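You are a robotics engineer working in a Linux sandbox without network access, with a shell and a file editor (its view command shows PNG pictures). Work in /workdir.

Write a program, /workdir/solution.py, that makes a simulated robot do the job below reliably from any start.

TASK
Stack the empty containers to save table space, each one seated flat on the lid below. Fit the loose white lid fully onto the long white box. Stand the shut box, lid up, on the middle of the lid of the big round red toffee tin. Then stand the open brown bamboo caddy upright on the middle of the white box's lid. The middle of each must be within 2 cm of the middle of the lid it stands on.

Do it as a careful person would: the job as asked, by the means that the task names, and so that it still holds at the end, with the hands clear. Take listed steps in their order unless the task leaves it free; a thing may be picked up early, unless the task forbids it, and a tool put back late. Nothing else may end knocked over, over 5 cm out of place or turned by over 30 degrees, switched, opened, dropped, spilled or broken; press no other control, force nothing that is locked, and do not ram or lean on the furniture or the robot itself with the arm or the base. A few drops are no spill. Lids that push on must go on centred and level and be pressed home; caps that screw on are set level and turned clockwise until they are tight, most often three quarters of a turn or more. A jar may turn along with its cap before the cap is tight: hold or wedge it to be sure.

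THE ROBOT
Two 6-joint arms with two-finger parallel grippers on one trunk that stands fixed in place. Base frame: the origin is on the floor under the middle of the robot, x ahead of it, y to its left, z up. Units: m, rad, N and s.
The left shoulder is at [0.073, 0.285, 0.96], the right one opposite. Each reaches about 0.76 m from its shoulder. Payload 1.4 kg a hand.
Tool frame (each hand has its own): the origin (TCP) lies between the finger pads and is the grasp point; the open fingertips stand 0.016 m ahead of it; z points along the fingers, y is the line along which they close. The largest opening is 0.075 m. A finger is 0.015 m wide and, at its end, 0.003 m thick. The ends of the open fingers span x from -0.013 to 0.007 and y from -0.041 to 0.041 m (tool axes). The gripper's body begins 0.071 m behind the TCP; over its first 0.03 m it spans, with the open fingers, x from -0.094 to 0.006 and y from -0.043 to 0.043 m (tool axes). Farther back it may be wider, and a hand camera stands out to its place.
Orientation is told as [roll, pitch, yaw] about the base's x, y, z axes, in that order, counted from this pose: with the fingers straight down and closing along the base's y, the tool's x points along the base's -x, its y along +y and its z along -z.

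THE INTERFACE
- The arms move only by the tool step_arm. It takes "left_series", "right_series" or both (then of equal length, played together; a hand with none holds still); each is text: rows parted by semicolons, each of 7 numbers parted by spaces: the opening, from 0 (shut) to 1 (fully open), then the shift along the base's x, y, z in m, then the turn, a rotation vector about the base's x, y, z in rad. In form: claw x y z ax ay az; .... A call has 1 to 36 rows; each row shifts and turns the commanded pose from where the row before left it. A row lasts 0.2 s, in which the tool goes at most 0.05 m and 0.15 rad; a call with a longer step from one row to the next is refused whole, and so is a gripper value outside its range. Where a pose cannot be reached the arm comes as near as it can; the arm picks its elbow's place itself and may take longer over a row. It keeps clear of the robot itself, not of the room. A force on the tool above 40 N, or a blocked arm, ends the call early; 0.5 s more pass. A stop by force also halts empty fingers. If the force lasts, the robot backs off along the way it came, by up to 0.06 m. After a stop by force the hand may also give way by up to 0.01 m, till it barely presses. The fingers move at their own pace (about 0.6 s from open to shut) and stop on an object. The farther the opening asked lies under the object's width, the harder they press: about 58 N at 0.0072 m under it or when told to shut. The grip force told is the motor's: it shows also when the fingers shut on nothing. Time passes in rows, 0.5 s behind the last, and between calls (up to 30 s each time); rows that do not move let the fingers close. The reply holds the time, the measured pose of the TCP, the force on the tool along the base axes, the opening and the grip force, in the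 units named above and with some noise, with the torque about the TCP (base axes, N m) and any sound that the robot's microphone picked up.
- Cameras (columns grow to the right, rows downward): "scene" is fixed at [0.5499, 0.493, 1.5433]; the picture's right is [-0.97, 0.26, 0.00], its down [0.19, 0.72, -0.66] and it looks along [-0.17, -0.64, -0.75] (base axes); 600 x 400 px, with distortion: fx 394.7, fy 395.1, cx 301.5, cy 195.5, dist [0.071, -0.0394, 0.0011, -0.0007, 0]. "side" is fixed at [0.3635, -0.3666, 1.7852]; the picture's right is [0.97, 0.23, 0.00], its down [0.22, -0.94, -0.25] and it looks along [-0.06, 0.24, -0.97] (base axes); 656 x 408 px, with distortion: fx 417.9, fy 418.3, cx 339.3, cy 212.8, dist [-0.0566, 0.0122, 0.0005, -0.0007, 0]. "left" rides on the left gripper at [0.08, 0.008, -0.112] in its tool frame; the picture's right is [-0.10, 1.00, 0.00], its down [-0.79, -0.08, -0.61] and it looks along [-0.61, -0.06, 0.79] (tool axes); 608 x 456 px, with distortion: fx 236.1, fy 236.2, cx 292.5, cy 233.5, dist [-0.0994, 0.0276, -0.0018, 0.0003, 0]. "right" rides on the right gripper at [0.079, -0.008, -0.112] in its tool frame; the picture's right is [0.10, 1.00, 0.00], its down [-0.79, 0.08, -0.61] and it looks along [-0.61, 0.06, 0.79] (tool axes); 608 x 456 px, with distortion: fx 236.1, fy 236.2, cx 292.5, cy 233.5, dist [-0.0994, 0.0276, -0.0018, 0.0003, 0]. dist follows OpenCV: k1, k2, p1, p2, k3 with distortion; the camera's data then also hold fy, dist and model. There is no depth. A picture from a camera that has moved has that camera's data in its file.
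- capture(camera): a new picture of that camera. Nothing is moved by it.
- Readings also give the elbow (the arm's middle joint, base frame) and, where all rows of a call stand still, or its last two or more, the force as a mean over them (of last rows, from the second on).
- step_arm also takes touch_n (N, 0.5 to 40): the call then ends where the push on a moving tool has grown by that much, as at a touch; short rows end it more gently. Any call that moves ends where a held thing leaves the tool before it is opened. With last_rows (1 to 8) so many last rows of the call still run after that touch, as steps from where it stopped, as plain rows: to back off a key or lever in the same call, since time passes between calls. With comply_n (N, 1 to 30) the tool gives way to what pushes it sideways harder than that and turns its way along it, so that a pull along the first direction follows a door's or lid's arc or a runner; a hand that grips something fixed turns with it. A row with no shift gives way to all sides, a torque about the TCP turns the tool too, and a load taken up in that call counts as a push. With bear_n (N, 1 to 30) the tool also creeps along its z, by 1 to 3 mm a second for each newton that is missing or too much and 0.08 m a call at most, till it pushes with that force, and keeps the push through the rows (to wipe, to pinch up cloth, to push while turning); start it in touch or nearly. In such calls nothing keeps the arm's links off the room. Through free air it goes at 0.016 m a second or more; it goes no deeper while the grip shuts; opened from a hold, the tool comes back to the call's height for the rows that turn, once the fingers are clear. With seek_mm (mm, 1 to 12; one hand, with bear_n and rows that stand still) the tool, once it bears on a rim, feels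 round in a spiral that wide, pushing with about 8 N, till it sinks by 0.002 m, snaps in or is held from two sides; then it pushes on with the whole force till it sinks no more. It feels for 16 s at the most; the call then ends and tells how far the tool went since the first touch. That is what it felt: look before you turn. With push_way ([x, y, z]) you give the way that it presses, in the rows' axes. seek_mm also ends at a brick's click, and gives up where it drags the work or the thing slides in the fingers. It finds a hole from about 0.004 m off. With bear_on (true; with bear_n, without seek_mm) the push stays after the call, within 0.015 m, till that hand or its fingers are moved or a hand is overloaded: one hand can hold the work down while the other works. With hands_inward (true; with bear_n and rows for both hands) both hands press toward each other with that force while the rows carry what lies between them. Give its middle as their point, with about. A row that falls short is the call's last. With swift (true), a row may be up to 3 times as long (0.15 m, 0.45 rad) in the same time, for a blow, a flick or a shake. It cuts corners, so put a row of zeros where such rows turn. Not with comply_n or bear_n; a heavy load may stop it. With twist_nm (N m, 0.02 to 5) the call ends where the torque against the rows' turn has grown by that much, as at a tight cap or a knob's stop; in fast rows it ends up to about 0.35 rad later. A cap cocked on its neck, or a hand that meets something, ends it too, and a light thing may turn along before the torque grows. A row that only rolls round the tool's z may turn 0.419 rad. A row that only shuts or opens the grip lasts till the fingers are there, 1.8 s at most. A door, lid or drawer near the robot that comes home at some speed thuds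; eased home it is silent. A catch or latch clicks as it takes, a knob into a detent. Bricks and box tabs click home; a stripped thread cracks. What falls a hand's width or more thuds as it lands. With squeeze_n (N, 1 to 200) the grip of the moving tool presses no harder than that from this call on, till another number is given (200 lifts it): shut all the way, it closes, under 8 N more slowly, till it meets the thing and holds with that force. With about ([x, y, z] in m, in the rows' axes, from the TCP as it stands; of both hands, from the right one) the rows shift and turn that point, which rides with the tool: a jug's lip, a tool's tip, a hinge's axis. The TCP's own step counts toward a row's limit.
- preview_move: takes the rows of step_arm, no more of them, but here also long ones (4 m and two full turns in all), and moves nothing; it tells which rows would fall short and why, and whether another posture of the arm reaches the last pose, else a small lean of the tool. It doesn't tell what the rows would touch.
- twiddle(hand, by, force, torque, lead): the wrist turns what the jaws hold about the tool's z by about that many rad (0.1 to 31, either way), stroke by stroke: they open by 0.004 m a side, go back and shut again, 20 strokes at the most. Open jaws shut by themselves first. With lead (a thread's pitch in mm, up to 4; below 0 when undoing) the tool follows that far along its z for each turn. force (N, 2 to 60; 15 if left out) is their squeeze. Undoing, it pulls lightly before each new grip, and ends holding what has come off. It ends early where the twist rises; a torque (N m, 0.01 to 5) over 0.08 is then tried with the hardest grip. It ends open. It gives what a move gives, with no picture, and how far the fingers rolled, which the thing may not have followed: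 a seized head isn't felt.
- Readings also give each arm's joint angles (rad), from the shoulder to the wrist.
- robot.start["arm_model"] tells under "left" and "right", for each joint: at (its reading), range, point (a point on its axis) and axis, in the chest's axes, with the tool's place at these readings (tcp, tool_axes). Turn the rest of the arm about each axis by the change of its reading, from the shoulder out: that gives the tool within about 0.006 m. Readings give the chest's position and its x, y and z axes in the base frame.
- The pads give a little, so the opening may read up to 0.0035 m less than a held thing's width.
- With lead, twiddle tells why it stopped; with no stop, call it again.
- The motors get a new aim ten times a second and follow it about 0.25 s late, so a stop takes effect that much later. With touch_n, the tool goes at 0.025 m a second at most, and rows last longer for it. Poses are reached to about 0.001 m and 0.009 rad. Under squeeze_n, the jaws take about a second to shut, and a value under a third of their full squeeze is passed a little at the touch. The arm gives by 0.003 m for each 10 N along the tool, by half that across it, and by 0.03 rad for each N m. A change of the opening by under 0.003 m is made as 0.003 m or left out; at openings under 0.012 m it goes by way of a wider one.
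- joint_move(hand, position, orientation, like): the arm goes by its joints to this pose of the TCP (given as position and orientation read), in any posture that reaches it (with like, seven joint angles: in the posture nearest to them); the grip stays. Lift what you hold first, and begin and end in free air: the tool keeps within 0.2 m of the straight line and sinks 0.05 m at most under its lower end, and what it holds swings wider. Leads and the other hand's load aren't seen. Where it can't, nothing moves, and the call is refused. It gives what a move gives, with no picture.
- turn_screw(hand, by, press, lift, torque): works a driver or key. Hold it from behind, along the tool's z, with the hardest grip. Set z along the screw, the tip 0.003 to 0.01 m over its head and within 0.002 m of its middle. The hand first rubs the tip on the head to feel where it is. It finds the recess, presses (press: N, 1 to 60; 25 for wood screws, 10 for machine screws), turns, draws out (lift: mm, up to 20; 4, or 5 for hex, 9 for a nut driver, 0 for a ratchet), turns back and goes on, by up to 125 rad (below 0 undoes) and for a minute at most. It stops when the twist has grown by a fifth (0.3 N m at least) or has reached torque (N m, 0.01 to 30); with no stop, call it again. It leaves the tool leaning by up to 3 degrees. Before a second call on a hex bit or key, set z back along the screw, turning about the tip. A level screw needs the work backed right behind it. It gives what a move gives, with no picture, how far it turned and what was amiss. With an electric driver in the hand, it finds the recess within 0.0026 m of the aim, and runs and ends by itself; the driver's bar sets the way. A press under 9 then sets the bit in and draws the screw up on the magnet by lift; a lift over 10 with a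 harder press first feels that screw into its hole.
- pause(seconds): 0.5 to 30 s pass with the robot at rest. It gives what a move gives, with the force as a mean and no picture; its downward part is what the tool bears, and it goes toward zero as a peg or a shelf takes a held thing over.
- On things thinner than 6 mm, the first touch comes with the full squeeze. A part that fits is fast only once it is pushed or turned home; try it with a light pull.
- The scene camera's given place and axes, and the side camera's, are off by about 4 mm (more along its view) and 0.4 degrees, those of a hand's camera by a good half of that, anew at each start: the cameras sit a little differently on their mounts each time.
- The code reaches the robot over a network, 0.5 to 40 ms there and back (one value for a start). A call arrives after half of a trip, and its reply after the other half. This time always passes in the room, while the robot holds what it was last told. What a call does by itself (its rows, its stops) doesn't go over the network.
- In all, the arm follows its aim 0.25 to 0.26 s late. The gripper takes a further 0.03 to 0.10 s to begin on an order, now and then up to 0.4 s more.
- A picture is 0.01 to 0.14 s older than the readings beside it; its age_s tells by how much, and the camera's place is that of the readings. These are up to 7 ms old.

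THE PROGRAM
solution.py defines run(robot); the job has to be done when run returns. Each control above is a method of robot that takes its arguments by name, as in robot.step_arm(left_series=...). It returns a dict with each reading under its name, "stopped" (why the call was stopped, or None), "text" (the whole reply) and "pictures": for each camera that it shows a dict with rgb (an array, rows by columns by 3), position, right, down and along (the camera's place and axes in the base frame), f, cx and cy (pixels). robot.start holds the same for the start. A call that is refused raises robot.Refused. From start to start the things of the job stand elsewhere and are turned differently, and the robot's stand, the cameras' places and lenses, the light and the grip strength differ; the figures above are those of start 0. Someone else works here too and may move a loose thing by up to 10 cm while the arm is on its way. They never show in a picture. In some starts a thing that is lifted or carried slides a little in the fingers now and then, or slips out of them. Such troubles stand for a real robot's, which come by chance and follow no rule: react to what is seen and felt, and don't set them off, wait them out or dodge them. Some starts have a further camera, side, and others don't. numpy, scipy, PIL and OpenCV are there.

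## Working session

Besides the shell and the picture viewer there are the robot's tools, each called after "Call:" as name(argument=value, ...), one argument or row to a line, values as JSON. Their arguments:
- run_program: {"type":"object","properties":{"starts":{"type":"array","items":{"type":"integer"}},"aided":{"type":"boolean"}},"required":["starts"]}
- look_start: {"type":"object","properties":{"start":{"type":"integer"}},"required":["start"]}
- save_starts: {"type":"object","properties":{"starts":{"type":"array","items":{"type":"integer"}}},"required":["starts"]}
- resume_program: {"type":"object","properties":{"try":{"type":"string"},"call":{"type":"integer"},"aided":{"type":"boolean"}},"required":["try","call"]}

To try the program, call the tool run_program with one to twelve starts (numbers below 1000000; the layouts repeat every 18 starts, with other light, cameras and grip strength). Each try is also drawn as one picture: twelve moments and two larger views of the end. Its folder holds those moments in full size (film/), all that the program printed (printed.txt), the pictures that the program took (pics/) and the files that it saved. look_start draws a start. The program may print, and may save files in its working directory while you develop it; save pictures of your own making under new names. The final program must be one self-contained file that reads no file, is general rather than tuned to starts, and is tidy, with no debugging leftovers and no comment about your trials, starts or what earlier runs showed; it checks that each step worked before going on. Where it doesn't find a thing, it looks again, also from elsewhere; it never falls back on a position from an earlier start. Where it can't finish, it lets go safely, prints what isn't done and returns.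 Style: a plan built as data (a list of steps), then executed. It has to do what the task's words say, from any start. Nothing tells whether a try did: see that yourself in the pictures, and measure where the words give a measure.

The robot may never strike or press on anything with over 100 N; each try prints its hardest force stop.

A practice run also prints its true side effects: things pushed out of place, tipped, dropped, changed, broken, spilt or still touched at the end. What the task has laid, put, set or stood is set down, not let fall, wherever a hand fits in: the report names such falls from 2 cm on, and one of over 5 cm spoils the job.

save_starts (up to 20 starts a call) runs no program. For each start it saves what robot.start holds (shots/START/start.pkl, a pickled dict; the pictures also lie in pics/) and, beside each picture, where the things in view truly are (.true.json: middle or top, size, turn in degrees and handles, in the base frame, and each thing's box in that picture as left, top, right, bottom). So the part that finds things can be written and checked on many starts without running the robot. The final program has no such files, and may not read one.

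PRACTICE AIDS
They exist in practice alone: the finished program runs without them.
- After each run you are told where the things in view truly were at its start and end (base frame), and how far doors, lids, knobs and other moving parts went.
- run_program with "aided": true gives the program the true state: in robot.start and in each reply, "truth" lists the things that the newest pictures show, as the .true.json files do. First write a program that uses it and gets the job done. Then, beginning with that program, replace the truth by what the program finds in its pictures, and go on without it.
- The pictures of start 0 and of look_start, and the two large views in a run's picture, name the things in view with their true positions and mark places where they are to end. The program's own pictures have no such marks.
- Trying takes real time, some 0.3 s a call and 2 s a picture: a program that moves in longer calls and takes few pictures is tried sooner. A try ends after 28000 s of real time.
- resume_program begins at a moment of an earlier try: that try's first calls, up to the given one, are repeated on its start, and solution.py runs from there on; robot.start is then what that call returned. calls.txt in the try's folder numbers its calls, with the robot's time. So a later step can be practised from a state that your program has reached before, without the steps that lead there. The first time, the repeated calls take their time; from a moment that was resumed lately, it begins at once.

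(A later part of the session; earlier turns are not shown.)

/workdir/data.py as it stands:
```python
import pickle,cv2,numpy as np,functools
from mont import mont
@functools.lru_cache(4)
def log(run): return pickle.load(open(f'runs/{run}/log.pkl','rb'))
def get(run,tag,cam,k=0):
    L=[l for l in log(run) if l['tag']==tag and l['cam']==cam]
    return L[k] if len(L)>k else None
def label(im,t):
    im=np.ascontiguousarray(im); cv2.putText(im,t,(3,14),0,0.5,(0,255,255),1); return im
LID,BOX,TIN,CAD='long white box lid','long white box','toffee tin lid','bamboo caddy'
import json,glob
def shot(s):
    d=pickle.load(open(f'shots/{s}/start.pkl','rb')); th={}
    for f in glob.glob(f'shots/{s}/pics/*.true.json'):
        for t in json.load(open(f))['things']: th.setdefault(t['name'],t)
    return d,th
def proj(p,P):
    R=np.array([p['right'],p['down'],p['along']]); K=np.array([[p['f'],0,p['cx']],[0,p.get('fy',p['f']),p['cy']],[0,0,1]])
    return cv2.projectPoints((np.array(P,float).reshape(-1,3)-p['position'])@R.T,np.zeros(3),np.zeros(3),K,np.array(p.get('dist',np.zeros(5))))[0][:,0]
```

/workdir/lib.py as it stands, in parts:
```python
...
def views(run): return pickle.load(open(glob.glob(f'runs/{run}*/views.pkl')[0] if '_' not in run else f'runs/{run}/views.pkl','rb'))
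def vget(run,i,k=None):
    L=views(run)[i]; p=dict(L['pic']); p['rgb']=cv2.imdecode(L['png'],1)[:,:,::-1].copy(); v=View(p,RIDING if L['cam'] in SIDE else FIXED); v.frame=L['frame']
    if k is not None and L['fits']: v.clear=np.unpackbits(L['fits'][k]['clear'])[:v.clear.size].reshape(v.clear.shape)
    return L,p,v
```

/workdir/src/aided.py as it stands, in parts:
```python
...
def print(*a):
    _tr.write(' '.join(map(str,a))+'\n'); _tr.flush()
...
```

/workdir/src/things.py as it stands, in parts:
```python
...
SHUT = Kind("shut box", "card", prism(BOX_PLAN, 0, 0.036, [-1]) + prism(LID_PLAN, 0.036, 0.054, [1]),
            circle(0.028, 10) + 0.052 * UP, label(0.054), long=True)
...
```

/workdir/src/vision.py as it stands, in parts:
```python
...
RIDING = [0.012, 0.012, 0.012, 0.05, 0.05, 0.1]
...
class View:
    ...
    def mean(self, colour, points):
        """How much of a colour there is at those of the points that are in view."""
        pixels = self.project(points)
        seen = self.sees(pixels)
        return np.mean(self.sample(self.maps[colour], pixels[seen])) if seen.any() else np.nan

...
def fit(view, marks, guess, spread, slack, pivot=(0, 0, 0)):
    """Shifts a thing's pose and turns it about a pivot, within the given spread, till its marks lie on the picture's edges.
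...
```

```bash
cd /workdir && cat src/motion.py src/vision.py
```

```text
"""Shuts the long white box, stands it on the toffee tin and stands the bamboo caddy on top."""
from collections import Counter, namedtuple
from contextlib import suppress
from copy import deepcopy
from itertools import islice, product

import cv2
import numpy as np
from numpy.linalg import inv, norm
from scipy.ndimage import correlate1d, map_coordinates
from scipy.spatial.transform import Rotation

TABLE = 0.75
UP = np.array([0.0, 0.0, 1.0])
FINGERS_DOWN = np.diag([-1.0, 1.0, -1.0])
SIDE = {"left": 1.0, "right": -1.0}
OPENING = 0.075
UPPER_ARM, FOREARM, FOREARM_BEND, WRIST, HAND, HAND_OFFSET = 0.264, 0.2522, 0.2402, 0.074, 0.1663, 0.044
JOINT_PLAY = np.array([0.0032, 0.0118, 0.0062, 0.0042, 0.004, 0.004])


def best(options):
    return max(options, key=lambda option: option[0])


def turn(axis, degrees):
    return Rotation.from_euler(axis, degrees, degrees=True).as_matrix()


def rotvec(R):
    return Rotation.from_matrix(R).as_rotvec()


def rotmat(w):
    return Rotation.from_rotvec(w).as_matrix()


def pose(p, R=np.eye(3)):
    T = np.eye(4)
    T[:3, :3], T[:3, 3] = R, p
    return T


def shifted(T, d):
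    return pose(T[:3, 3] + d, T[:3, :3])


def raised(T, dz):
    return shifted(T, dz * UP)


def spun(T, degrees):
    return T @ pose([0, 0, 0], turn("z", degrees))


def upright(T):
    return pose(T[:3, 3], turn("z", bearing(T[:3, 0])))


def above(T, height):
    return T @ pose([0, 0, height])


def backed(tool, distance):
    return tool @ pose([0, 0, -distance])


def apart(A, B):
    return norm(A[:2, 3] - B[:2, 3])


def bearing(direction):
    return np.degrees(np.arctan2(direction[1], direction[0]))


def apply(T, points):
    return np.asarray(points) @ T[:3, :3].T + T[:3, 3]


def tool_axes(yaw, lean=0.0):
    return turn("z", yaw) @ turn("y", -lean) @ FINGERS_DOWN


def between(A, B, n):
    w = rotvec(B[:3, :3] @ A[:3, :3].T)
    return [pose(A[:3, 3] + t * (B[:3, 3] - A[:3, 3]), rotmat(t * w) @ A[:3, :3]) for t in n]


def arm_base(hand):
    return np.array([0.06, 0.3 * SIDE[hand], 0.96])


def inverse_kinematics(hand, T):
    R = T[:3, :3]
    wrist = T[:3, 3] - HAND * R[:, 2] - HAND_OFFSET * R[:, 0] - arm_base(hand)
    swing = np.arctan2(wrist[1], wrist[0])
    out, across = np.array([np.cos(swing), np.sin(swing), 0.0]), np.array([-np.sin(swing), np.cos(swing), 0.0])
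    pitch = np.arctan2(-R[2, 2], R[:, 2] @ out)
    r, h = wrist @ out - 0.02 - WRIST * np.cos(pitch), wrist[2] + WRIST * np.sin(pitch)
    span = np.hypot(r, h)
    d = np.clip(span, 0.05, UPPER_ARM + FOREARM - 1e-6)
    shoulder = np.arctan2(r, h) - np.arccos((UPPER_ARM ** 2 + d * d - FOREARM ** 2) / (2 * UPPER_ARM * d))
    elbow = np.arccos((d * d - UPPER_ARM ** 2 - FOREARM ** 2) / (2 * UPPER_ARM * FOREARM)) + FOREARM_BEND
    unrolled = -np.sin(pitch) * out - np.cos(pitch) * UP
    roll = np.arctan2(R[:, 0] @ np.cross(R[:, 2], unrolled), R[:, 0] @ unrolled)
    sideways = np.arcsin(np.clip(R[:, 2] @ across, -1, 1))
    return np.array([swing, shoulder, elbow, pitch + np.pi / 2 - shoulder - elbow, sideways, roll]), span


def forward_kinematics(hand, q):
    swing, shoulder, elbow, flex, sideways, roll = q
    pitch, fore = shoulder + elbow + flex - np.pi / 2, shoulder + elbow - FOREARM_BEND
    r = 0.02 + UPPER_ARM * np.sin(shoulder) + FOREARM * np.sin(fore) + WRIST * np.cos(pitch)
    h = UPPER_ARM * np.cos(shoulder) + FOREARM * np.cos(fore) - WRIST * np.sin(pitch)
    R = (Rotation.from_euler("ZY", [swing, pitch]) * Rotation.from_euler("ZX", [sideways, roll])).as_matrix() @ turn("y", 90)
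    wrist = arm_base(hand) + [r * np.cos(swing), r * np.sin(swing), h]
    return pose(wrist + HAND * R[:, 2] + HAND_OFFSET * R[:, 0], R)


def reach_margin(hand, T):
    q, span = inverse_kinematics(hand, T)
    return min(10 * (UPPER_ARM + FOREARM - span), 10 * (span - 0.22), 1.536 - abs(q[3]), 1.536 - abs(q[4]), 2.059 - abs(q[5]))


def within_reach(hand, T):
    """Draws a pose in toward the arm's base as far as it takes to lie well within reach."""
    inward = (arm_base(hand) - T[:3, 3]) * [1, 1, 0]
    return max((shifted(T, d * inward / norm(inward)) for d in np.arange(0, 0.1, 0.005)), key=lambda P: min(reach_margin(hand, P), 0.3))


def facing(hand, T):
    """Spins a pose till its x points away from the arm's base."""
    return spun(T, bearing((T[:3, 3] - arm_base(hand)) @ T[:3, :3]))


class Setback(Exception):
    """A step cannot go on as it was begun."""


class Arm:
    """Moves one arm. Its joints stay behind their aim by some play, so the aim is set ahead by that much."""

    def __init__(self, robot, name):
        self.robot, self.name = robot, name
        self.lead, self.strain = np.zeros(6), np.zeros(6)
        self.claw, self.heard = 1.0, ""
        self.read(robot.start)

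    def read(self, reply):
        R = Rotation.from_euler("xyz", reply[self.name + "_orientation"]).as_matrix() @ FINGERS_DOWN
        self.pose = pose(reply[self.name + "_position"], R)
        self.gap = reply[self.name + "_finger_gap"]
        self.force = np.array(reply[self.name + "_ft_force"])
        self.heard += " ".join(line for line in reply["text"].split("\n") if line.startswith("heard"))

    def play(self, steps, **options):
        for i in range(0, len(steps), 36):
            rows = "; ".join(" ".join("%.5f" % v for v in (self.claw, *s)) for s in steps[i:i + 36])
            reply = self.robot.step_arm(**{self.name + "_series": rows}, **options)
            self.read(reply)
            if reply["stopped"]:
                self.lead, self.strain = np.zeros(6), np.zeros(6)
                raise Setback(reply["stopped"])

    def follow(self, joints, touching=False):
        """Goes along joint positions. What a touch holds back is kept as strain, which the next move takes out."""
        previous = inverse_kinematics(self.name, self.pose)[0]
        aim, steps = forward_kinematics(self.name, previous + self.lead + self.strain), []
        for q in joints:
            self.lead = np.clip(self.lead + 8 * (q - previous), -JOINT_PLAY, JOINT_PLAY)
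            new = forward_kinematics(self.name, q + self.lead)
            step = np.r_[new[:3, 3] - aim[:3, 3], rotvec(new[:3, :3] @ aim[:3, :3].T)]
            parts = int(max(norm(step[:3]) / 0.048, norm(step[3:]) / 0.145)) + 1
            steps += [step / parts] * parts
            previous, aim = q, new
        self.play(steps)
        behind = self.lead + previous - inverse_kinematics(self.name, self.pose)[0]
        self.lead = np.clip(behind, -JOINT_PLAY, JOINT_PLAY)
        self.strain = (behind - self.lead) * touching

    def timing(self, goal, pace):
        d, w = goal[:3, 3] - self.pose[:3, 3], rotvec(goal[:3, :3] @ self.pose[:3, :3].T)
        n = int(max(norm(d), 0.2 * norm(w)) / pace) + 1
        t = np.arange(1, n + 1) / n
        return t - 0.6 * np.sin(2 * np.pi * t) / (2 * np.pi) if pace > 0.006 else t

    def glide(self, goal, pace=0.004, touching=False):
        self.follow([inverse_kinematics(self.name, T)[0] for T in between(self.pose, goal, self.timing(goal, pace))], touching)

    def swing(self, goal, pace=0.025):
        a, b = (inverse_kinematics(self.name, T)[0] for T in (self.pose, goal))
        self.follow([a + t * (b - a) for t in self.timing(goal, pace)])

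    def reach(self, goal, pace=0.004, tolerance=0.006):
        for _ in range(4):
            self.glide(goal, pace)
            if norm(self.pose[:3, 3] - goal[:3, 3]) < tolerance:
                return
        if norm(self.pose[:3, 3] - goal[:3, 3]) > 3 * tolerance:
            raise Setback("the %s hand is held up" % self.name)

    def withdraw(self, goal):
        self.reach(within_reach(self.name, goal), 0.01)

    def lower(self, most):
        """Goes straight down in short steps, and tells whether something held the hand up."""
        start = self.pose
        for depth in np.arange(0.003, most, 0.003):
            self.glide(raised(start, -depth), 0.002, touching=True)
            if depth - (start[2, 3] - self.pose[2, 3]) > 0.0035:
                return True
        return False

    def shift(self, dz, pace=0.003):
        n = int(abs(dz) / pace) + 1
        self.play([[0, 0, dz / n, 0, 0, 0]] * n)

    def grip(self, gap, **options):
        if gap / OPENING != self.claw:
            self.claw = gap / OPENING
            self.play([np.zeros(6)] * 3, **options)


class Edges:
    """Points along a thing's edges, with each edge's direction and the normals of the two faces that meet in it."""

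    def __init__(self, segments, spacing=0.005):
        rows = []
        for a, b, first, second in segments:
            a, b = np.array(a, float), np.array(b, float)
            length = norm(b - a)
            n = max(1, round(length / spacing))
            rows += [(a + (b - a) * (i + 0.5) / n, (b - a) / length, first, second) for i in range(n)]
        self.points, self.directions, self.first, self.second = np.array(rows, float).transpose(1, 0, 2)
        self.outward = self.first + self.second
        self.outward /= norm(self.outward, axis=1, keepdims=True)

    def outline(self, eye):
        rays = eye - self.points
        return np.sum(rays * self.first, -1) * np.sum(rays * self.second, -1) < 0


def rectangle(length, width):
    return np.array([[1, 1, 0], [-1, 1, 0], [-1, -1, 0], [1, -1, 0]]) * [length / 2, width / 2, 0]


def circle(radius, n=40):
    angles = np.arange(n) * 2 * np.pi / n
    return radius * np.column_stack([np.cos(angles), np.sin(angles), np.zeros(n)])


def prism(corners, low, high, ends=(-1, 1)):
    following = np.roll(corners, -1, axis=0)
    normals = np.cross(following - corners, UP)
    normals /= norm(normals, axis=1, keepdims=True)
    segments = []
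    for a, b, normal, before in zip(corners, following, normals, np.roll(normals, 1, axis=0)):
        segments.append((a + low * UP, a + high * UP, before, normal))
        segments += [(a + z * UP, b + z * UP, normal, end * UP) for end, z in ((-1, low), (1, high)) if end in ends]
    return segments


def stroke(points, facing):
    """A line on a face that looks along facing; it is always part of the outline, and its inside lies on its left."""
    points, facing = np.array(points), np.array(facing)
    normals = np.cross(np.diff(points, axis=0), facing)
    return [(a, b, facing + 0.01 * n, -facing + 0.01 * n) for a, b, n in zip(points, points[1:], normals)]


def loop(corners, height):
    return stroke(np.vstack([corners, corners[:1]]) + height * UP, UP)


def ramp(value, zero, one):
    return np.clip((value - zero) / (one - zero), 0, 1)


def disc(radius):
    return cv2.getStructuringElement(cv2.MORPH_ELLIPSE, (2 * int(radius) + 1,) * 2)


FIXED = [0.012, 0.012, 0.003, 0.007, 0.007, 0.1]
RIDING = [0.012, 0.012, 0.012, 0.05, 0.05, 0.1]
TABLE_POINTS = np.array([(x, y, TABLE) for x in np.arange(0.3, 0.8, 0.01) for y in np.arange(-0.5, 0.6, 0.01)])
STEP = np.array([0.06, 0.14, 0.25, 0.33, 0.22, 0, -0.22, -0.33, -0.25, -0.14, -0.06])
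RIDGE = np.array([-0.15, -0.2, -0.15, 0.0, 0.3, 0.4, 0.3, 0.0, -0.15, -0.2, -0.15])


class View:
    """A picture as maps of the colours that matter, taken relative to the table's colour."""

    def __init__(self, picture, spread=FIXED):
        self.spread = spread
        self.frame = pose(picture["position"], rotmat(rotvec(np.column_stack([picture[k] for k in ("right", "down", "along")]))))
        self.focal = np.array([picture["f"], picture.get("fy", picture["f"])])
        self.centre = np.array([picture["cx"], picture["cy"]])
        self.lens = picture.get("dist", np.zeros(5))
        rgb = cv2.GaussianBlur(picture["rgb"].astype(np.float32), (0, 0), 0.8) + 3
        burnt = ramp(rgb.max(2), 248, 256)
        self.clear = np.pad(np.ones(np.subtract(burnt.shape, 6), np.uint8), 3)
        rgb /= self.table_colour(rgb)
        light = rgb.mean(2)
        ruddy, golden = np.log(rgb[..., 0] / rgb[..., 1]), np.log(rgb[..., 1] / rgb[..., 2])
        warm = ruddy + golden
        red = ramp(ruddy - golden, 0.15, 0.4) * ramp(ruddy, 0.2, 0.4)
        brown = ramp(golden, 0.04, 0.15) * ramp(ruddy, 0.12, 0.25) * ramp(light, 0.5, 0.3) * (1 - red)
        self.maps = {
            "card": ramp(warm, 0.01, 0.09) * ramp(warm, 0.3, 0.2) * ramp(light, 0.15, 0.25) * (1 - burnt),
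            "red": cv2.morphologyEx(red, cv2.MORPH_OPEN, disc(0.002 * self.focal[0] / max(self.eye[2] - TABLE - 0.08, 0.12))),
            "brown": cv2.morphologyEx(brown, cv2.MORPH_CLOSE, disc(5)),
            "ink": ramp(ruddy, 0.0, 0.4) * 3 * ramp(light, 0.2, 0.3),
            "print": ramp(ruddy, 0.2, 0.3) * ramp(light, 0.12, 0.2),
            "dark": ramp(light, 0.9, 0.15),
        }

    def table_colour(self, rgb):
        pixels = self.project(TABLE_POINTS)
        columns, rows = np.int32(pixels[self.sees(pixels)].T.round())
        colours = cv2.blur(rgb, (3, 3))[rows, columns] if len(rows) > 100 else rgb[::8, ::8].reshape(-1, 3)
        colours = colours[np.argsort(colours.max(1))[:max(100, np.sum(colours.max(1) < 248))]]
        colours = colours[colours.mean(1) > 0.6 * np.percentile(colours.mean(1), 95)]
        tint = np.log(colours[:, 0] / colours[:, 2])
        return np.median(colours[tint < np.percentile(tint, 25) + 0.035], axis=0)

    @property
    def eye(self):
        return self.frame[:3, 3]

    def project(self, points):
        p = (points - self.eye) @ self.frame[:3, :3]
        flat = p[..., :2] / np.maximum(p[..., 2:], 1e-3)
        flat *= np.minimum(1, 2.2 / (norm(flat, axis=-1, keepdims=True) + 1e-9))
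        x, y = flat[..., 0], flat[..., 1]
        k1, k2, p1, p2, k3 = self.lens
        r2 = x * x + y * y
        scale = 1 + r2 * (k1 + r2 * (k2 + r2 * k3))
        bent = np.stack([x * scale + 2 * p1 * x * y + p2 * (r2 + 2 * x * x), y * scale + p1 * (r2 + 2 * y * y) + 2 * p2 * x * y], -1)
        return bent * self.focal + self.centre

    def sample(self, image, pixels):
        return map_coordinates(image, [pixels[..., 1], pixels[..., 0]], order=1, output=np.float32)

    def sees(self, pixels):
        return self.sample(self.clear, pixels) > 0.99

    def mean(self, colour, points):
        """How much of a colour there is at those of the points that are in view."""
        pixels = self.project(points)
        seen = self.sees(pixels)
        return np.mean(self.sample(self.maps[colour], pixels[seen])) if seen.any() else np.nan

    def hide(self, points, margin=3):
        hull = cv2.convexHull(np.int32(self.project(points).round()))
        cv2.fillConvexPoly(self.clear, hull, 0)
        cv2.polylines(self.clear, [hull], True, 0, 2 * margin)

    def trace(self, edges, colour, T, reach):
        """Looks across each outline point for the edge in the picture; gives points, normals, pixels and strengths."""
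        chosen = edges.outline(apply(inv(T), self.eye))
        points = edges.points[chosen]
        at, ahead, out = (self.project(apply(T, points + 1e-4 * d)) for d in (0, edges.directions[chosen], edges.outward[chosen]))
        along = (ahead - at) / (norm(ahead - at, axis=1, keepdims=True) + 1e-12)
        normals = along[:, ::-1] * [1, -1]
        normals *= np.sign(np.sum(normals * (out - at), axis=1, keepdims=True))
        seen = self.sees(at)
        points, at, along, normals = points[seen], at[seen], along[seen], normals[seen]
        offsets = np.arange(-reach - 3, reach + 3.1, 0.5)
        line = at[:, None] + offsets[:, None] * normals[:, None]
        profile = np.mean([self.sample(self.maps[colour], line + s * along[:, None]) for s in (-1.5, 0, 1.5)], axis=0)
        kernel = RIDGE if colour == "ink" else STEP
        response = (correlate1d(profile, kernel, axis=1) * self.sees(line))[:, 5:-5]
        offsets = offsets[5:-5]
        top = 1 + np.argmax((response * (1 - 0.4 * (offsets / reach) ** 2))[:, 1:-1], axis=1)
        before, peak, after = (response[np.arange(len(top)), top + i] for i in (-1, 0, 1))
        found = offsets[top] + np.clip(0.25 * (after - before) / np.maximum(2 * peak - before - after, 1e-6), -0.5, 0.5)
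        return points, normals, at + found[:, None] * normals, ramp(peak, 0.12, 0.35)


def fit(view, marks, guess, spread, slack, pivot=(0, 0, 0)):
    """Shifts a thing's pose and turns it about a pivot, within the given spread, till its marks lie on the picture's edges.

    Gives the pose and, for each mark, how many of its points are in view and how many of them lie on an edge."""
    def nudged(c):
        return guess @ pose(c[:3] + pivot, rotmat(c[3:])) @ inv(pose(pivot))

    def misfit(c):
        return np.sum((view.project(apply(nudged(c), points)) - pixels) * normals, axis=1)

    change, spread = np.zeros(6), np.asarray(spread, float)
    pixel = norm(apply(guess, marks[0][0].points.mean(0)) - view.eye) / view.focal[0]
    for reach in np.maximum(2, np.geomspace(slack, 0.001, 6) // pixel):
        traces = [view.trace(edges, colour, nudged(change), reach) for edges, colour in marks]
        points, normals, pixels, strength = (np.concatenate(part) for part in zip(*traces))
        for scale in (0.5, 0.3, 0.25):
            error = misfit(change)
            slope = np.column_stack([(misfit(change + 1e-5 * e) - error) / 1e-5 for e in np.eye(6)])
            weight = strength / (1 + (error / (scale * reach + 0.2)) ** 2) ** 2 / (0.6 * reach) ** 2
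            change -= np.linalg.solve(slope.T * weight @ slope + np.diag(spread ** -2), slope.T @ (weight * error) + change / spread ** 2)
    hits = np.split(strength * (np.abs(misfit(change)) < 0.7 * reach), np.cumsum([len(t[0]) for t in traces])[:-1])
    return nudged(change), [(len(h), float(h.sum())) for h in hits]


FINGER_BACK = np.array([[0.0061, 0.0217, -0.0448], [0.0061, 0.0075, -0.0104], [0.0061, 0.0031, 0.0152], [0.0061, 0.0006, 0.0152]])
FINGER_FACE = np.array([[0.0061, 0.0006, 0.0152], [-0.007, 0.0006, 0.0152], [-0.0396, 0.0006, -0.0308]])
FINGER_ROOT = np.array([[0.007, 0.026, -0.06], [-0.055, 0.0, -0.06], [-0.055, 0.026, -0.06], [0.007, 0.0, -0.06]])
PALM = np.array([[x, y, z] for x in (0.008, -0.09) for y in (-0.06, 0.06) for z in (-0.061, -0.13)])


def finger(points, gap, side):
    return (points + [0, gap / 2, 0]) * [1, side, 1]


def finger_edges(gap):
    lines = [(finger(line, gap, side)[::side], np.multiply(facing, [1, side, 1]))
             for side in (1, -1) for line, facing in ((FINGER_BACK, [1, 0, 0]), (FINGER_FACE, [0, -1, 0]))]
    return Edges([segment for line in lines for segment in stroke(*line)], 0.003)


def hide_gripper(view, tool, gap):
    view.hide(apply(tool, PALM))
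    for side in (1, -1):
        view.hide(apply(tool, finger(np.vstack([FINGER_BACK, FINGER_FACE, FINGER_ROOT]), gap, side)), 2)
```

```bash
cd /workdir && cat src/things.py src/debug.py; cat tr.sh; cat lib.py; cat vv.py; ls runs | tail -40
```

```text
class Kind:
    """What a thing looks like, in a frame whose origin is the middle of its underside."""

    def __init__(self, name, colour, shell, probes, details=(), hollow=0, long=False, slack=0.012, share=0.5):
        self.name, self.colour, self.probes, self.hollow = name, colour, probes, hollow
        self.slack, self.share = slack, share
        self.marks = [(Edges(shell), colour), *details]
        self.coarse = Edges(shell, 0.015)
        self.corners = np.array([end for segment in shell for end in segment[:2]])
        self.height = max(edges.points[:, 2].max() for edges, _ in self.marks)
        middle = self.height / 2 * UP
        self.core = np.vstack([middle + s * (self.coarse.points - middle) for s in (0.35, 0.7)])
        self.long = long
        self.yaws = range(0, 180, 6) if long else [0]

    def distance(self, points):
        """Roughly how far points, given in the thing's frame, lie outside it."""
        length, width, _ = self.corners.max(0)
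        beside = np.max(np.abs(points[:, :2]) - [length, width], axis=1) if self.long else norm(points[:, :2], axis=1) - width
        return np.maximum(beside, points[:, 2] - self.height)

    def turned_like(self, T, other):
        """Of the poses in which the thing looks the same, the one that is turned most like another."""
        angle = bearing(other[:3, 0] @ T[:3, :3])
        return spun(T, 180 * round(angle / 180) if self.long else angle)


def label(height):
    return [(Edges(loop(rectangle(0.0465, 0.0278), height), 0.004), "ink")]


LID_PLAN, BOX_PLAN = rectangle(0.134, 0.066), rectangle(0.130, 0.062)
LID = Kind("lid", "card", prism(LID_PLAN, 0, 0.018), circle(0.028, 10) + 0.016 * UP, label(0.018), hollow=-1, long=True)
BOX = Kind("box", "card", prism(BOX_PLAN, 0, 0.052), circle(0.022, 10) + 0.045 * UP,
           [(Edges(loop(rectangle(0.127, 0.059), 0.052)), "dark")], hollow=1, long=True)
SHUT = Kind("shut box", "card", prism(BOX_PLAN, 0, 0.036, [-1]) + prism(LID_PLAN, 0.036, 0.054, [1]),
            circle(0.028, 10) + 0.052 * UP, label(0.054), long=True)
TIN = Kind("tin", "red", prism(circle(0.095, 60), 0.062, 0.076), circle(0.085, 16) + 0.079 * UP,
           [(Edges(loop(circle(0.075)[::-1], 0.079), 0.012), "red")], slack=0.025, share=0.3)
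CADDY = Kind("caddy", "brown", prism(circle(0.045, 32), 0, 0.136), np.vstack([circle(0.035, 6) + z * UP for z in (0.03, 0.1)]),
             slack=0.025, share=0.4)


def contrast(view, kind, places, R):
    """For each place, how much more of the thing's colour lies just inside its outline than just outside."""
    edges = kind.coarse
    i, j = np.nonzero(edges.outline(((view.eye - places) @ R)[:, None]))
    points, out = places[i] + edges.points[j] @ R.T, 0.005 * edges.outward[j] @ R.T
    inner, outer = view.project(points - out), view.project(points + out)
    gain = (view.sample(view.maps[kind.colour], inner) - view.sample(view.maps[kind.colour], outer)) * view.sees(outer)
    return np.bincount(i, gain, len(places)) / (np.bincount(i, minlength=len(places)) + 1)


def search(view, kind, near, radius):
    """Gives the likeliest poses of a thing that stands in the plane of a given pose and round it, best first."""
    steps = np.arange(-radius, radius + 0.001, 0.006)
    places = apply(near, [(x, y, 0) for x in steps for y in steps if np.hypot(x, y) <= radius])
    turns = [near[:3, :3] @ turn("z", yaw) for yaw in kind.yaws]
    pixels = view.project(places[:, None] + kind.probes)
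    seen = view.sees(pixels)
    cover = (view.sample(view.maps[kind.colour], pixels) * seen).sum(1) / (seen.sum(1) + 1)
    places = places[np.argsort(-cover)[:min(np.sum(cover > 0.35), 12000 // len(kind.yaws) + 400)]]
    if len(places) == 0:
        return
    scores = np.array([contrast(view, kind, places, R) for R in turns])
    while scores.max() > 0.1:
        k, i = np.unravel_index(np.argmax(scores), scores.shape)
        yield pose(places[i], turns[k])
        scores[:, norm(places - places[i], axis=1) < 0.03] = 0


def match(view, kind, guess, spread, least=0.2, pivot=(0, 0, 0)):
    """Fits a thing near a guess; gives a grade from 0 (it is not there) to 1, and the pose.

    Shade tells a hollow thing from a closed one, except from close by, where the hand casts its own."""
    T, support = fit(view, kind.marks, guess, spread, kind.slack, pivot)
    eye = apply(inv(T), view.eye)
    whole, in_view, hits = np.sum([(edges.outline(eye).sum(), *counts)
                                   for (edges, colour), counts in zip(kind.marks, support) if colour != "ink"], axis=0)
    shade = view.mean("dark", apply(T, kind.probes)) - 0.3 if norm(eye) > 0.25 else 0
    stained = kind.colour == "card" and view.mean("print", apply(T, kind.core)) > 0.1
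    if hits < max(kind.share * in_view, least * whole, 5) or kind.hollow * shade < 0 or stained:
        return 0.0, T
    return 2 * hits / (in_view + whole), T


def locate(view, kind, guess, radius=0.13, spread=None):
    """Gives the best grade and pose of a thing that stands within a radius of a guess."""
    guesses = [guess, *islice(search(view, kind, guess, radius), 3)]
    return best(match(view, kind, T, spread or view.spread) for T in guesses)


# ---- development tracing ----
import pickle as _pk, time as _time, traceback as _tb
_tr=open('trace.txt','w'); _LOG=[]; _MV=[]; _ST={'clock':0,'truth':{},'n':0}
np.set_printoptions(precision=1,suppress=True,linewidth=200)
def _t(*a): _tr.write('%5.1f '%_ST['clock']+' '.join(map(str,a))+'\n'); _tr.flush()
_NAMES={'lid':'long white box lid','box':'long white box','shut box':'long white box','tin':'toffee tin lid','caddy':'bamboo caddy'}
def _p(T): return '%s y%.1f t%.1f'%(T[:3,3]*1e3,bearing(T[:3,0]),np.degrees(np.arccos(min(1,abs(T[2,2])))))
def _tru(k):
    t=_ST['truth'].get(_NAMES[k.name]); 
    return '' if not t else 'TRUE %s y%d t%d'%(np.round(np.array(t['centre'])*1e3),t['yaw'],t['tilt'])
class _Rob:
    def __init__(s,r): s.r=r; s.start=r.start; s.Refused=r.Refused
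    def _n(s,rep):
        _ST['clock']=rep.get('clock',_ST['clock']); _ST['n']+=1
        for t in rep.get('truth') or []: _ST['truth'][t['name']]=t
        h=[l for l in rep['text'].split('\n') if l.startswith('heard')]
        if h or rep.get('stopped'): _t('!!',h,rep.get('stopped'))
        return rep
    def step_arm(s,**k):
        rep=s._n(s.r.step_arm(**k)); h='left' if 'left_series' in k else 'right'
        _MV.append((h,np.array([r.split() for r in k[h+'_series'].split(';')],float),rep[h+'_position'],rep[h+'_orientation'],rep[h+'_joint angles'],rep[h+'_ft_force'],rep['stopped'],_ST['n'])); return rep
    def capture(s,**k):
        rep=s._n(s.r.capture(**k)); _ST['pic']=rep['pictures'][k['camera']]; _ST['cam']=k['camera']; return rep
_vi=View.__init__
def _vinit(s,p,*a):
    _vi(s,p,*a); s.id=len(_LOG); ok,j=cv2.imencode('.png',np.ascontiguousarray(p['rgb'][:,:,::-1]))
    _LOG.append(dict(pic={k:v for k,v in p.items() if k!='rgb'},png=j,cam=_ST['cam'],call=_ST['n'],truth=dict(_ST['truth']),fits=[],frame=s.frame))
View.__init__=_vinit
def _rec(view,kind,guess,out,what):
    L=_LOG[view.id]; L['frame']=view.frame; L['fits'].append(dict(kind=kind.name,guess=guess,grade=out[0],T=out[1],clear=np.packbits(view.clear),what=what))
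    if what!='survey' or out[0]: _t('  #%d %s %s %s g%.2f'%(view.id,L['cam'],what,kind.name,out[0]),_p(out[1]),'d',(out[1]-guess)[:3,3]*1e3 if what!='survey' else '',_tru(kind))
_m,_l=match,locate
def match(view,kind,guess,*a,**k):
    out=_m(view,kind,guess,*a,**k)
    if not _ST.get('in'): _rec(view,kind,guess,out,'match')
    return out
def locate(view,kind,guess,*a,**k):
    _ST['in']=1; out=_l(view,kind,guess,*a,**k); _ST['in']=0
    _rec(view,kind,guess,out,'survey' if _ST.get('survey') else 'locate'); return out
def _wrap(cls,name,after=None,before=None):
    f=getattr(cls,name)
    def g(s,*a,**k):
        if before: before(s,*a)
        out=f(s,*a,**k)
        if after: after(s,out,*a)
        return out
    setattr(cls,name,g)
_wrap(Job,'recognise',lambda s,o,*a:(_ST.update(survey=0),_t('SURVEY',o,{k.name:_p(T) for k,T in s.places.items()})),lambda s,*a:_ST.update(survey=1))
_wrap(Job,'plan',lambda s,o,k,*a:_t('PLAN',k.name,o[0].name,'lean %.0f y%.3f'%(np.degrees(np.arccos(-o[1][2,2])),o[1][1,3]),_p(o[2]),'->',_p(o[3][0]),'margins %.2f'%reach_margin(o[0].name,o[2]@o[1]),[round(float(reach_margin(o[0].name,T@o[1])),2) for T in o[3]]))
_wrap(Job,'hook_lid',lambda s,o,h,box,side:_t('HOOK',o,'depth vs first look %.1f'%((.052-(inv(box)@h.carried)[2,3])*1e3)))
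_wrap(Job,'inspect',lambda s,o,*a:_t('INSPECT',{k.name:_p(v) for k,v in s.stacked.items()},_rel()))
def _rel():
    t=_ST['truth']
    return '' if not t else 'TRUE '+' '.join(str(np.round(np.subtract(t[n]['centre'],t['toffee tin lid']['centre'])*1e3)) for n in ('long white box','bamboo caddy') if n in t)
_tri=triangulate
def triangulate(views,kind,guess):
    o=_tri(views,kind,guess); _t('  TRI',kind.name,None if o is None else _p(o),_rel()); return o
_wrap(Job,'let_go',None,lambda s:_t('LETGO',_tb.format_exc().strip().split('\n')[-1].replace('<run_path>.Setback','')))
_wrap(Job,'draw_box_in',lambda s,o:_t('DRAWN',s.overreach()[1]))
_wrap(Arm,'follow',lambda s,o,j,*a:_t('    mv',s.name[0],'c%d'%_ST['n'],s.pose[:3,3]*1e3,'err',(s.pose-forward_kinematics(s.name,j[-1]))[:3,3]*1e3,'f',s.force,'T' if a and a[0] else ''))
_wrap(Arm,'lower',lambda s,o,*a:_t('  lower',o,'z %.1f'%(s.pose[2,3]*1e3)))
_wrap(Arm,'shift',lambda s,o,*a:_t('    shift %.3f'%a[0],s.pose[:3,3]*1e3,'f',s.force))
_wrap(Arm,'grip',lambda s,o,*a:_t('  grip',s.name,a[0],'gap',s.gap))
_wrap(Hand,'look_past_load',lambda s,o:_t('  hold',s.load.name,s.hold[:3,3]*1e3,np.degrees(rotvec(s.hold[:3,:3]@FINGERS_DOWN)),'gap',s.gap))
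_run=run
def run(robot):
    t0=_time.process_time()
    try: _run(_Rob(robot))
    finally:
        _t('END cpu %.0f calls %d'%(_time.process_time()-t0,_ST['n'])); _pk.dump(_LOG,open('views.pkl','wb')); _pk.dump((_MV,{k:v for k,v in robot.start.items() if k!='pictures'}),open('moves.pkl','wb'))
#!/bin/bash
# short trace: only decisions
grep -v '    mv\| survey \|match \|shift\|grip\| hold\| locate ' runs/$1/trace.txt | cut -c1-${2:-200}
from data import *
from data import label as caption, LID as NL, BOX as NB, TIN as NT, CAD as NC
from scipy.ndimage import map_coordinates, correlate1d
import time,itertools
from itertools import islice
for _f in ('motion','vision','things'): exec(open(f'src/{_f}.py').read())
np.set_printoptions(precision=1,suppress=True,linewidth=200)
def draw(im,view,marks,T,col=(0,255,0),z=1,o=(0,0)):
    if len(marks)==1 and marks[0][0].points[:,2].max()>.29: return im
    for e,c in marks:
        ch=e.outline(apply(np.linalg.inv(T),view.eye)); q=view.project(apply(T,e.points[ch])); s=view.sees(q)
        for p,k in zip(q,s): cv2.circle(im,tuple(np.int32(((p-o+0.5)*z-0.5)*16)),16,col if k else (255,0,255),-1,cv2.LINE_AA,4)
    return im
def tpose(th,kind):
    if kind is TIN: return pose(np.r_[th[NT]['centre'][:2],.75],np.eye(3))
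    t=th[{LID:NL,BOX:NB,SHUT:NB,CADDY:NC}[kind]]
    return pose(np.array(t['centre'])-{LID:.009,BOX:.026,SHUT:.026,CADDY:.068}[kind]*UP,turn('z',t['yaw']))
@functools.lru_cache(50)
def mount(run,cam):
    best=None
    for l in log(run):
        if l['cam']==cam and l['gap'][cam]>0.07 and l['tag'] in('survey','lid50','boxed','end'):
            v=View(l['pic']); T=l['tool'][cam]; F,q=fit(v,[(finger_edges(l['gap'][cam]),'dark')],T,[.002]*3+[.004]*3,0.005)
            if best is None or q[0][1]>best[0]: best=(q[0][1],np.linalg.inv(F)@v.frame)
    return best[1]
def view(run,l):
    c=l['cam']; v=View(l['pic'],RIDING if c in SIDE else FIXED)
    if c in SIDE: v.frame=l['tool'][c]@mount(run,c); hide_gripper(v,l['tool'][c],l['gap'][c])
    return v
RUNS=['009_start1','012_start2','012_start3','012_start4','012_start5','012_start6','012_start7']
def crop(l_or_pic,v,kind,T,size=300,text='',cmap=None,G=None,z=None):
    pic=l_or_pic.get('pic',l_or_pic); q=v.project(apply(T,kind.corners)); q=np.clip(q,0,pic['rgb'].shape[1::-1]); c=(q.min(0)+q.max(0))/2; r=max(40,0.62*np.ptp(q,axis=0).max()); z=size/2/r; o=c-r
    M=np.array([[z,0,-(o[0]-0.5)*z-0.5],[0,z,-(o[1]-0.5)*z-0.5]])
    src=pic['rgb'][:,:,::-1] if cmap is None else np.dstack([np.uint8(np.clip(v.maps[cmap],0,1)*255)]*3)
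    im=cv2.warpAffine(np.ascontiguousarray(src),M,(size,size),flags=cv2.INTER_CUBIC)
    if G is not None: draw(im,v,kind.marks,G,(255,0,0),z,o)
    return caption(draw(im,v,kind.marks,T,(0,255,0),z,o),text)
def sheet(ims,cols,out='view/a.png'):
    ims=list(ims)
    while len(ims)%cols: ims.append(ims[0]*0)
    cv2.imwrite(out,np.vstack([np.hstack(ims[i:i+cols]) for i in range(0,len(ims),cols)]))
KINDS={k.name:k for k in (LID,BOX,SHUT,TIN,CADDY)}
@functools.lru_cache(4)
def views(run): return pickle.load(open(glob.glob(f'runs/{run}*/views.pkl')[0] if '_' not in run else f'runs/{run}/views.pkl','rb'))
def vget(run,i,k=None):
    L=views(run)[i]; p=dict(L['pic']); p['rgb']=cv2.imdecode(L['png'],1)[:,:,::-1].copy(); v=View(p,RIDING if L['cam'] in SIDE else FIXED); v.frame=L['frame']
    if k is not None and L['fits']: v.clear=np.unpackbits(L['fits'][k]['clear'])[:v.clear.size].reshape(v.clear.shape)
    return L,p,v
# vv.py RUN cols size ids...   id[:k][m]  (k = fit index -> crop; m = colour map)
from lib import *
import sys
run,cols,size=sys.argv[1],int(sys.argv[2]),int(sys.argv[3]); ims=[]
for a in sys.argv[4:]:
    if '/' in a: run,a=a.split('/')
    m=a.endswith('m'); a=a.rstrip('m'); i,*k=map(int,a.split(':'))
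    if k:
        L,p,v=vget(run,i,k[0]); f=L['fits'][k[0]]; kind=KINDS[f['kind']]
        ims.append(crop(p,v,kind,f['T'],size,f"{run[-4:]}#{i} {f['kind']} {f['grade']:.2f}",kind.colour if m else None))
    else:
        L,p,v=vget(run,i); im=np.ascontiguousarray(p['rgb'][:,:,::-1]) if not m else np.uint8(255*np.dstack([v.maps['card'],v.maps['brown'],v.maps['red']]).clip(0,1))
        for j,f in enumerate(L['fits']):
            if f['grade'] or f['what']!='survey': v.clear=np.unpackbits(f['clear'])[:v.clear.size].reshape(v.clear.shape); draw(im,v,KINDS[f['kind']].marks,f['T'],(0,255,0) if f['grade'] else (0,0,255))
        c=np.zeros((size,size*4//3,3),np.uint8); s=min(size/im.shape[0],c.shape[1]/im.shape[1]); im=cv2.resize(im,None,fx=s,fy=s,interpolation=cv2.INTER_AREA)[:size,:c.shape[1]]; c[:im.shape[0],:im.shape[1]]=im
        ims.append(caption(c,f"{run[-4:]}#{i} {L['cam']}"))
w=max(i.shape[1] for i in ims); sheet([np.pad(i,((0,0),(0,w-i.shape[1]),(0,0))) for i in ims],cols)
016_start2
016_start5
017_start1
017_start5
018_start5
019_start1
019_start3
019_start4
020_start1
020_start8
021_start14
021_start17
021_start4
021_start6
021_start7
021_start8
022_start0
022_start10
022_start11
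022_start12
022_start13
022_start15
022_start16
022_start2
022_start5
022_start8
022_start9
023_start12
024_start13
024_start20
024_start21
024_start22
024_start23
024_start24
024_start25
024_start26
024_start27
024_start28
024_start29
024_start30
```

```bash
cd /workdir && ./tr.sh 024_start30 220; python vv.py 024_start30 2 450 13 13m 12 11
```

```text
  5.1 SURVEY None {'tin': '[497.4   3.  748.8] y4.8 t0.1', 'caddy': '[438.3 258.  747.8] y-5.9 t0.3', 'box': '[ 415.4 -268.6  749.7] y90.1 t0.2', 'lid': '[ 320.3 -184.7  750.9] y90.6 t0.0'}
  5.1 PLAN lid right lean 0 y0.000 [ 320.3 -184.7  750.9] y90.6 t0.0 -> [ 415.4 -268.6  844.7] y90.1 t0.0 margins 0.69 [0.6, 0.7]
 53.1 !! ['heard: snap'] None
 54.2   lower True z 803.6
 54.2 HOOK True depth vs first look 19.0
 60.8 LETGO : the shut box is not where it was
 66.7   TRI shut box None TRUE [ -76. -259.  -44.] [-58. 254.  -2.]
 66.7 INSPECT {} TRUE [ -76. -259.  -44.] [-58. 254.  -2.]
 66.7 SURVEY None {'tin': '[496.8   2.5 747.5] y-0.0 t0.1', 'caddy': '[438.4 258.  747.8] y-5.7 t0.2', 'box': '[ 143.1 -319.6  753.6] y82.3 t3.1'}
 74.3 SURVEY None {'tin': '[497.4   3.  748.8] y5.0 t0.1', 'caddy': '[435.4 257.7 747.2] y-4.1 t0.2', 'box': '[ 143.1 -319.6  753.6] y82.3 t3.1'}
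 83.6 SURVEY None {'tin': '[497.4   3.  748.8] y5.0 t0.1', 'caddy': '[435.4 257.7 747.2] y-4.1 t0.2', 'box': '[ 143.1 -319.6  753.6] y82.3 t3.1'}
 96.3 SURVEY None {'tin': '[497.4   3.  748.8] y5.0 t0.1', 'caddy': '[435.4 257.7 747.2] y-4.1 t0.2', 'box': '[ 143.1 -319.6  753.6] y82.3 t3.1', 'lid': '[ 354.2 -259.5  752.5] y83.5 t2.7'}
115.7 LETGO : the lid is out of reach
115.7 SURVEY None {'tin': '[497.4   3.  748.8] y4.9 t0.1', 'caddy': '[438.4 257.9 747.8] y-5.7 t0.2', 'box': '[ 144.4 -301.6  759. ] y82.9 t2.9'}
122.5 SURVEY None {'tin': '[497.4   3.  748.8] y4.8 t0.1', 'caddy': '[438.4 257.9 747.8] y-5.7 t0.2', 'box': '[ 144.4 -301.6  759. ] y82.9 t2.9'}
131.5 SURVEY None {'tin': '[497.4   3.  748.8] y4.8 t0.1', 'caddy': '[435.7 257.8 747.4] y-4.7 t0.2', 'box': '[ 144.4 -301.6  759. ] y82.9 t2.9', 'lid': '[ 466.1 -535.4  749.9] y162.7 t1.8'}
145.5 LETGO NoneType: None
145.5 END cpu 70 calls 95
```

View /workdir/view/a.png

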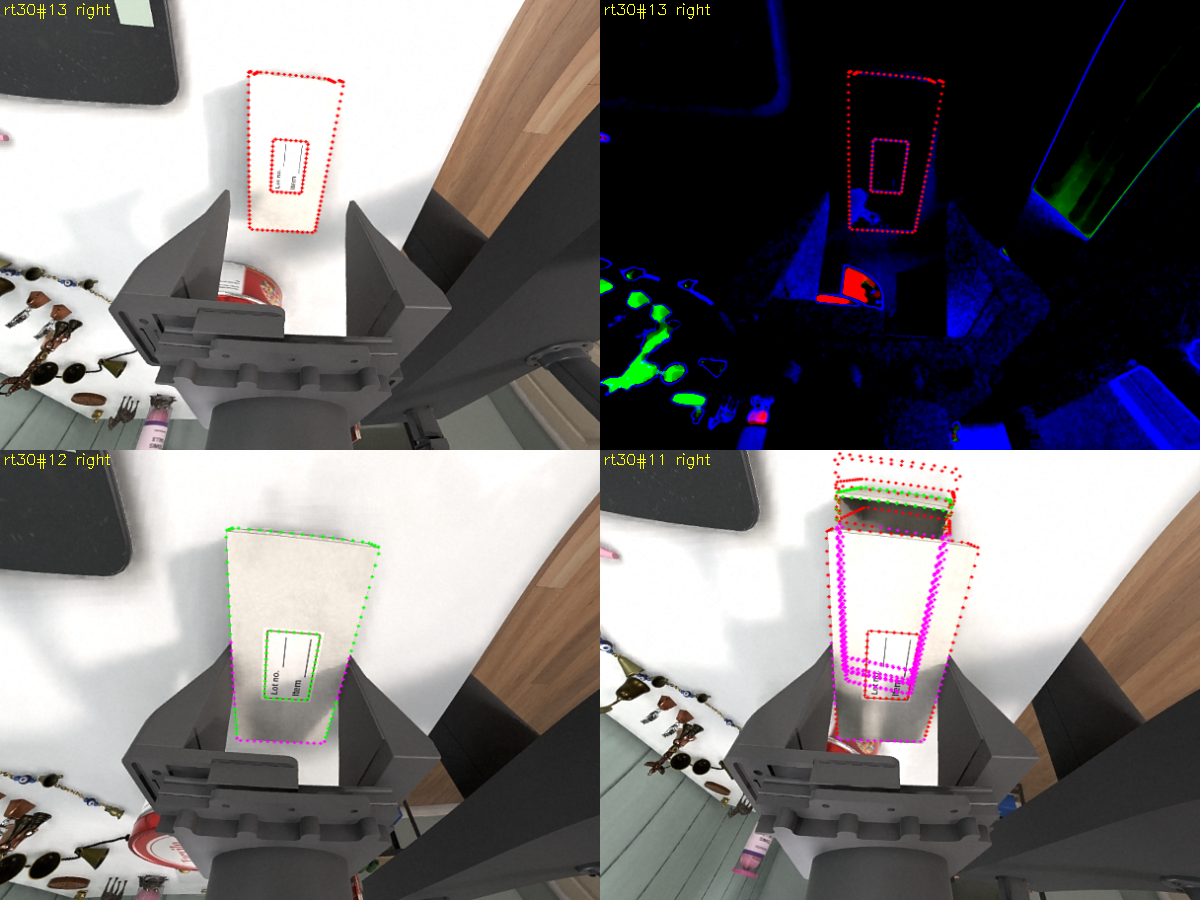

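```bash
cd /workdir && cat > s11.py <<'EOF'
from lib import *
L,p,v=vget('024_start30',13)
im=p['rgb'][40:280,220:400,::-1]
a=cv2.resize(im,None,fx=3,fy=3,interpolation=cv2.INTER_CUBIC)
b=np.uint8(np.clip((a.astype(float)-225)*8,0,255))
c=cv2.resize(np.uint8(255*np.clip(v.maps['ink'][40:280,220:400],0,1)),None,fx=3,fy=3); c=np.dstack([c]*3)
cv2.imwrite('view/a.png',np.hstack([a,b,c]))
print(p['rgb'][100,240],p['rgb'][100,300],p['rgb'][210,290],p['rgb'][120,235])
f=L['fits'][0]
print(fit(v,SHUT.marks,f['T'],RIDING,0.012)[1])
# how many hand views are burnt on the box/lid across all runs
import glob,os
for d in sorted(glob.glob('runs/02[1-4]_*')):
    r=os.path.basename(d); out=[]
    for i,L in enumerate(views(r)):
        rgb=cv2.imdecode(L['png'],1)
        out.append((L['cam'],np.mean(rgb.max(2)>250)))
    print(r,{c:round(float(max(x for cc,x in out if cc==c)),2) for c in set(c for c,_ in out)})
EOF
python s11.py
```

```text
[204 205 205] [253 254 253] [255 254 242] [201 202 203]
[(101, 31.258106231689453), (38, 38.0)]
021_start14 {'right': 0.0, 'left': 0.01, 'side': 0.0, 'scene': 0.0}
021_start17 {'right': 0.03, 'left': 0.16, 'side': 0.0, 'scene': 0.01}
021_start4 {'right': 0.09, 'left': 0.0, 'side': 0.0, 'scene': 0.0}
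021_start6 {'right': 0.19, 'left': 0.15, 'side': 0.0, 'scene': 0.03}
021_start7 {'right': 0.0, 'left': 0.06, 'side': 0.0, 'scene': 0.0}
021_start8 {'right': 0.09, 'left': 0.0, 'side': 0.09, 'scene': 0.0}
022_start0 {'right': 0.0, 'left': 0.0, 'side': 0.0, 'scene': 0.0}
022_start10 {'right': 0.0, 'left': 0.0, 'side': 0.0, 'scene': 0.02}
022_start11 {'right': 0.0, 'left': 0.0, 'side': 0.0, 'scene': 0.0}
022_start12 {'right': 0.0, 'left': 0.02, 'side': 0.02, 'scene': 0.0}
022_start13 {'right': 0.0, 'left': 0.0, 'side': 0.0, 'scene': 0.0}
022_start15 {'right': 0.05, 'left': 0.0, 'side': 0.04, 'scene': 0.0}
022_start16 {'right': 0.04, 'left': 0.0, 'side': 0.0, 'scene': 0.0}
022_start2 {'right': 0.01, 'left': 0.0, 'side': 0.0, 'scene': 0.13}
022_start5 {'right': 0.0, 'left': 0.0, 'side': 0.0, 'scene': 0.0}
022_start8 {'right': 0.09, 'left': 0.0, 'side': 0.11, 'scene': 0.0}
022_start9 {'right': 0.0, 'left': 0.01, 'side': 0.0, 'scene': 0.0}
023_start12 {}
024_start13 {'right': 0.01, 'left': 0.01, 'side': 0.0, 'scene': 0.01}
024_start20 {'right': 0.07, 'left': 0.09, 'side': 0.0, 'scene': 0.14}
024_start21 {'right': 0.0, 'left': 0.06, 'side': 0.01, 'scene': 0.02}
024_start22 {'right': 0.01, 'left': 0.05, 'side': 0.0, 'scene': 0.02}
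024_start23 {'right': 0.02, 'left': 0.04, 'side': 0.0, 'scene': 0.01}
024_start24 {'right': 0.0, 'left': 0.08, 'side': 0.0, 'scene': 0.0}
024_start25 {'right': 0.0, 'left': 0.03, 'side': 0.0, 'scene': 0.0}
024_start26 {'right': 0.0, 'left': 0.0, 'side': 0.0, 'scene': 0.0}
024_start27 {'right': 0.0, 'left': 0.01, 'side': 0.0, 'scene': 0.0}
024_start28 {'right': 0.04, 'left': 0.0, 'side': 0.0, 'scene': 0.0}
024_start29 {'right': 0.0, 'left': 0.05, 'side': 0.02, 'scene': 0.0}
024_start30 {'right': 0.28, 'left': 0.01, 'side': 0.0, 'scene': 0.01}
```

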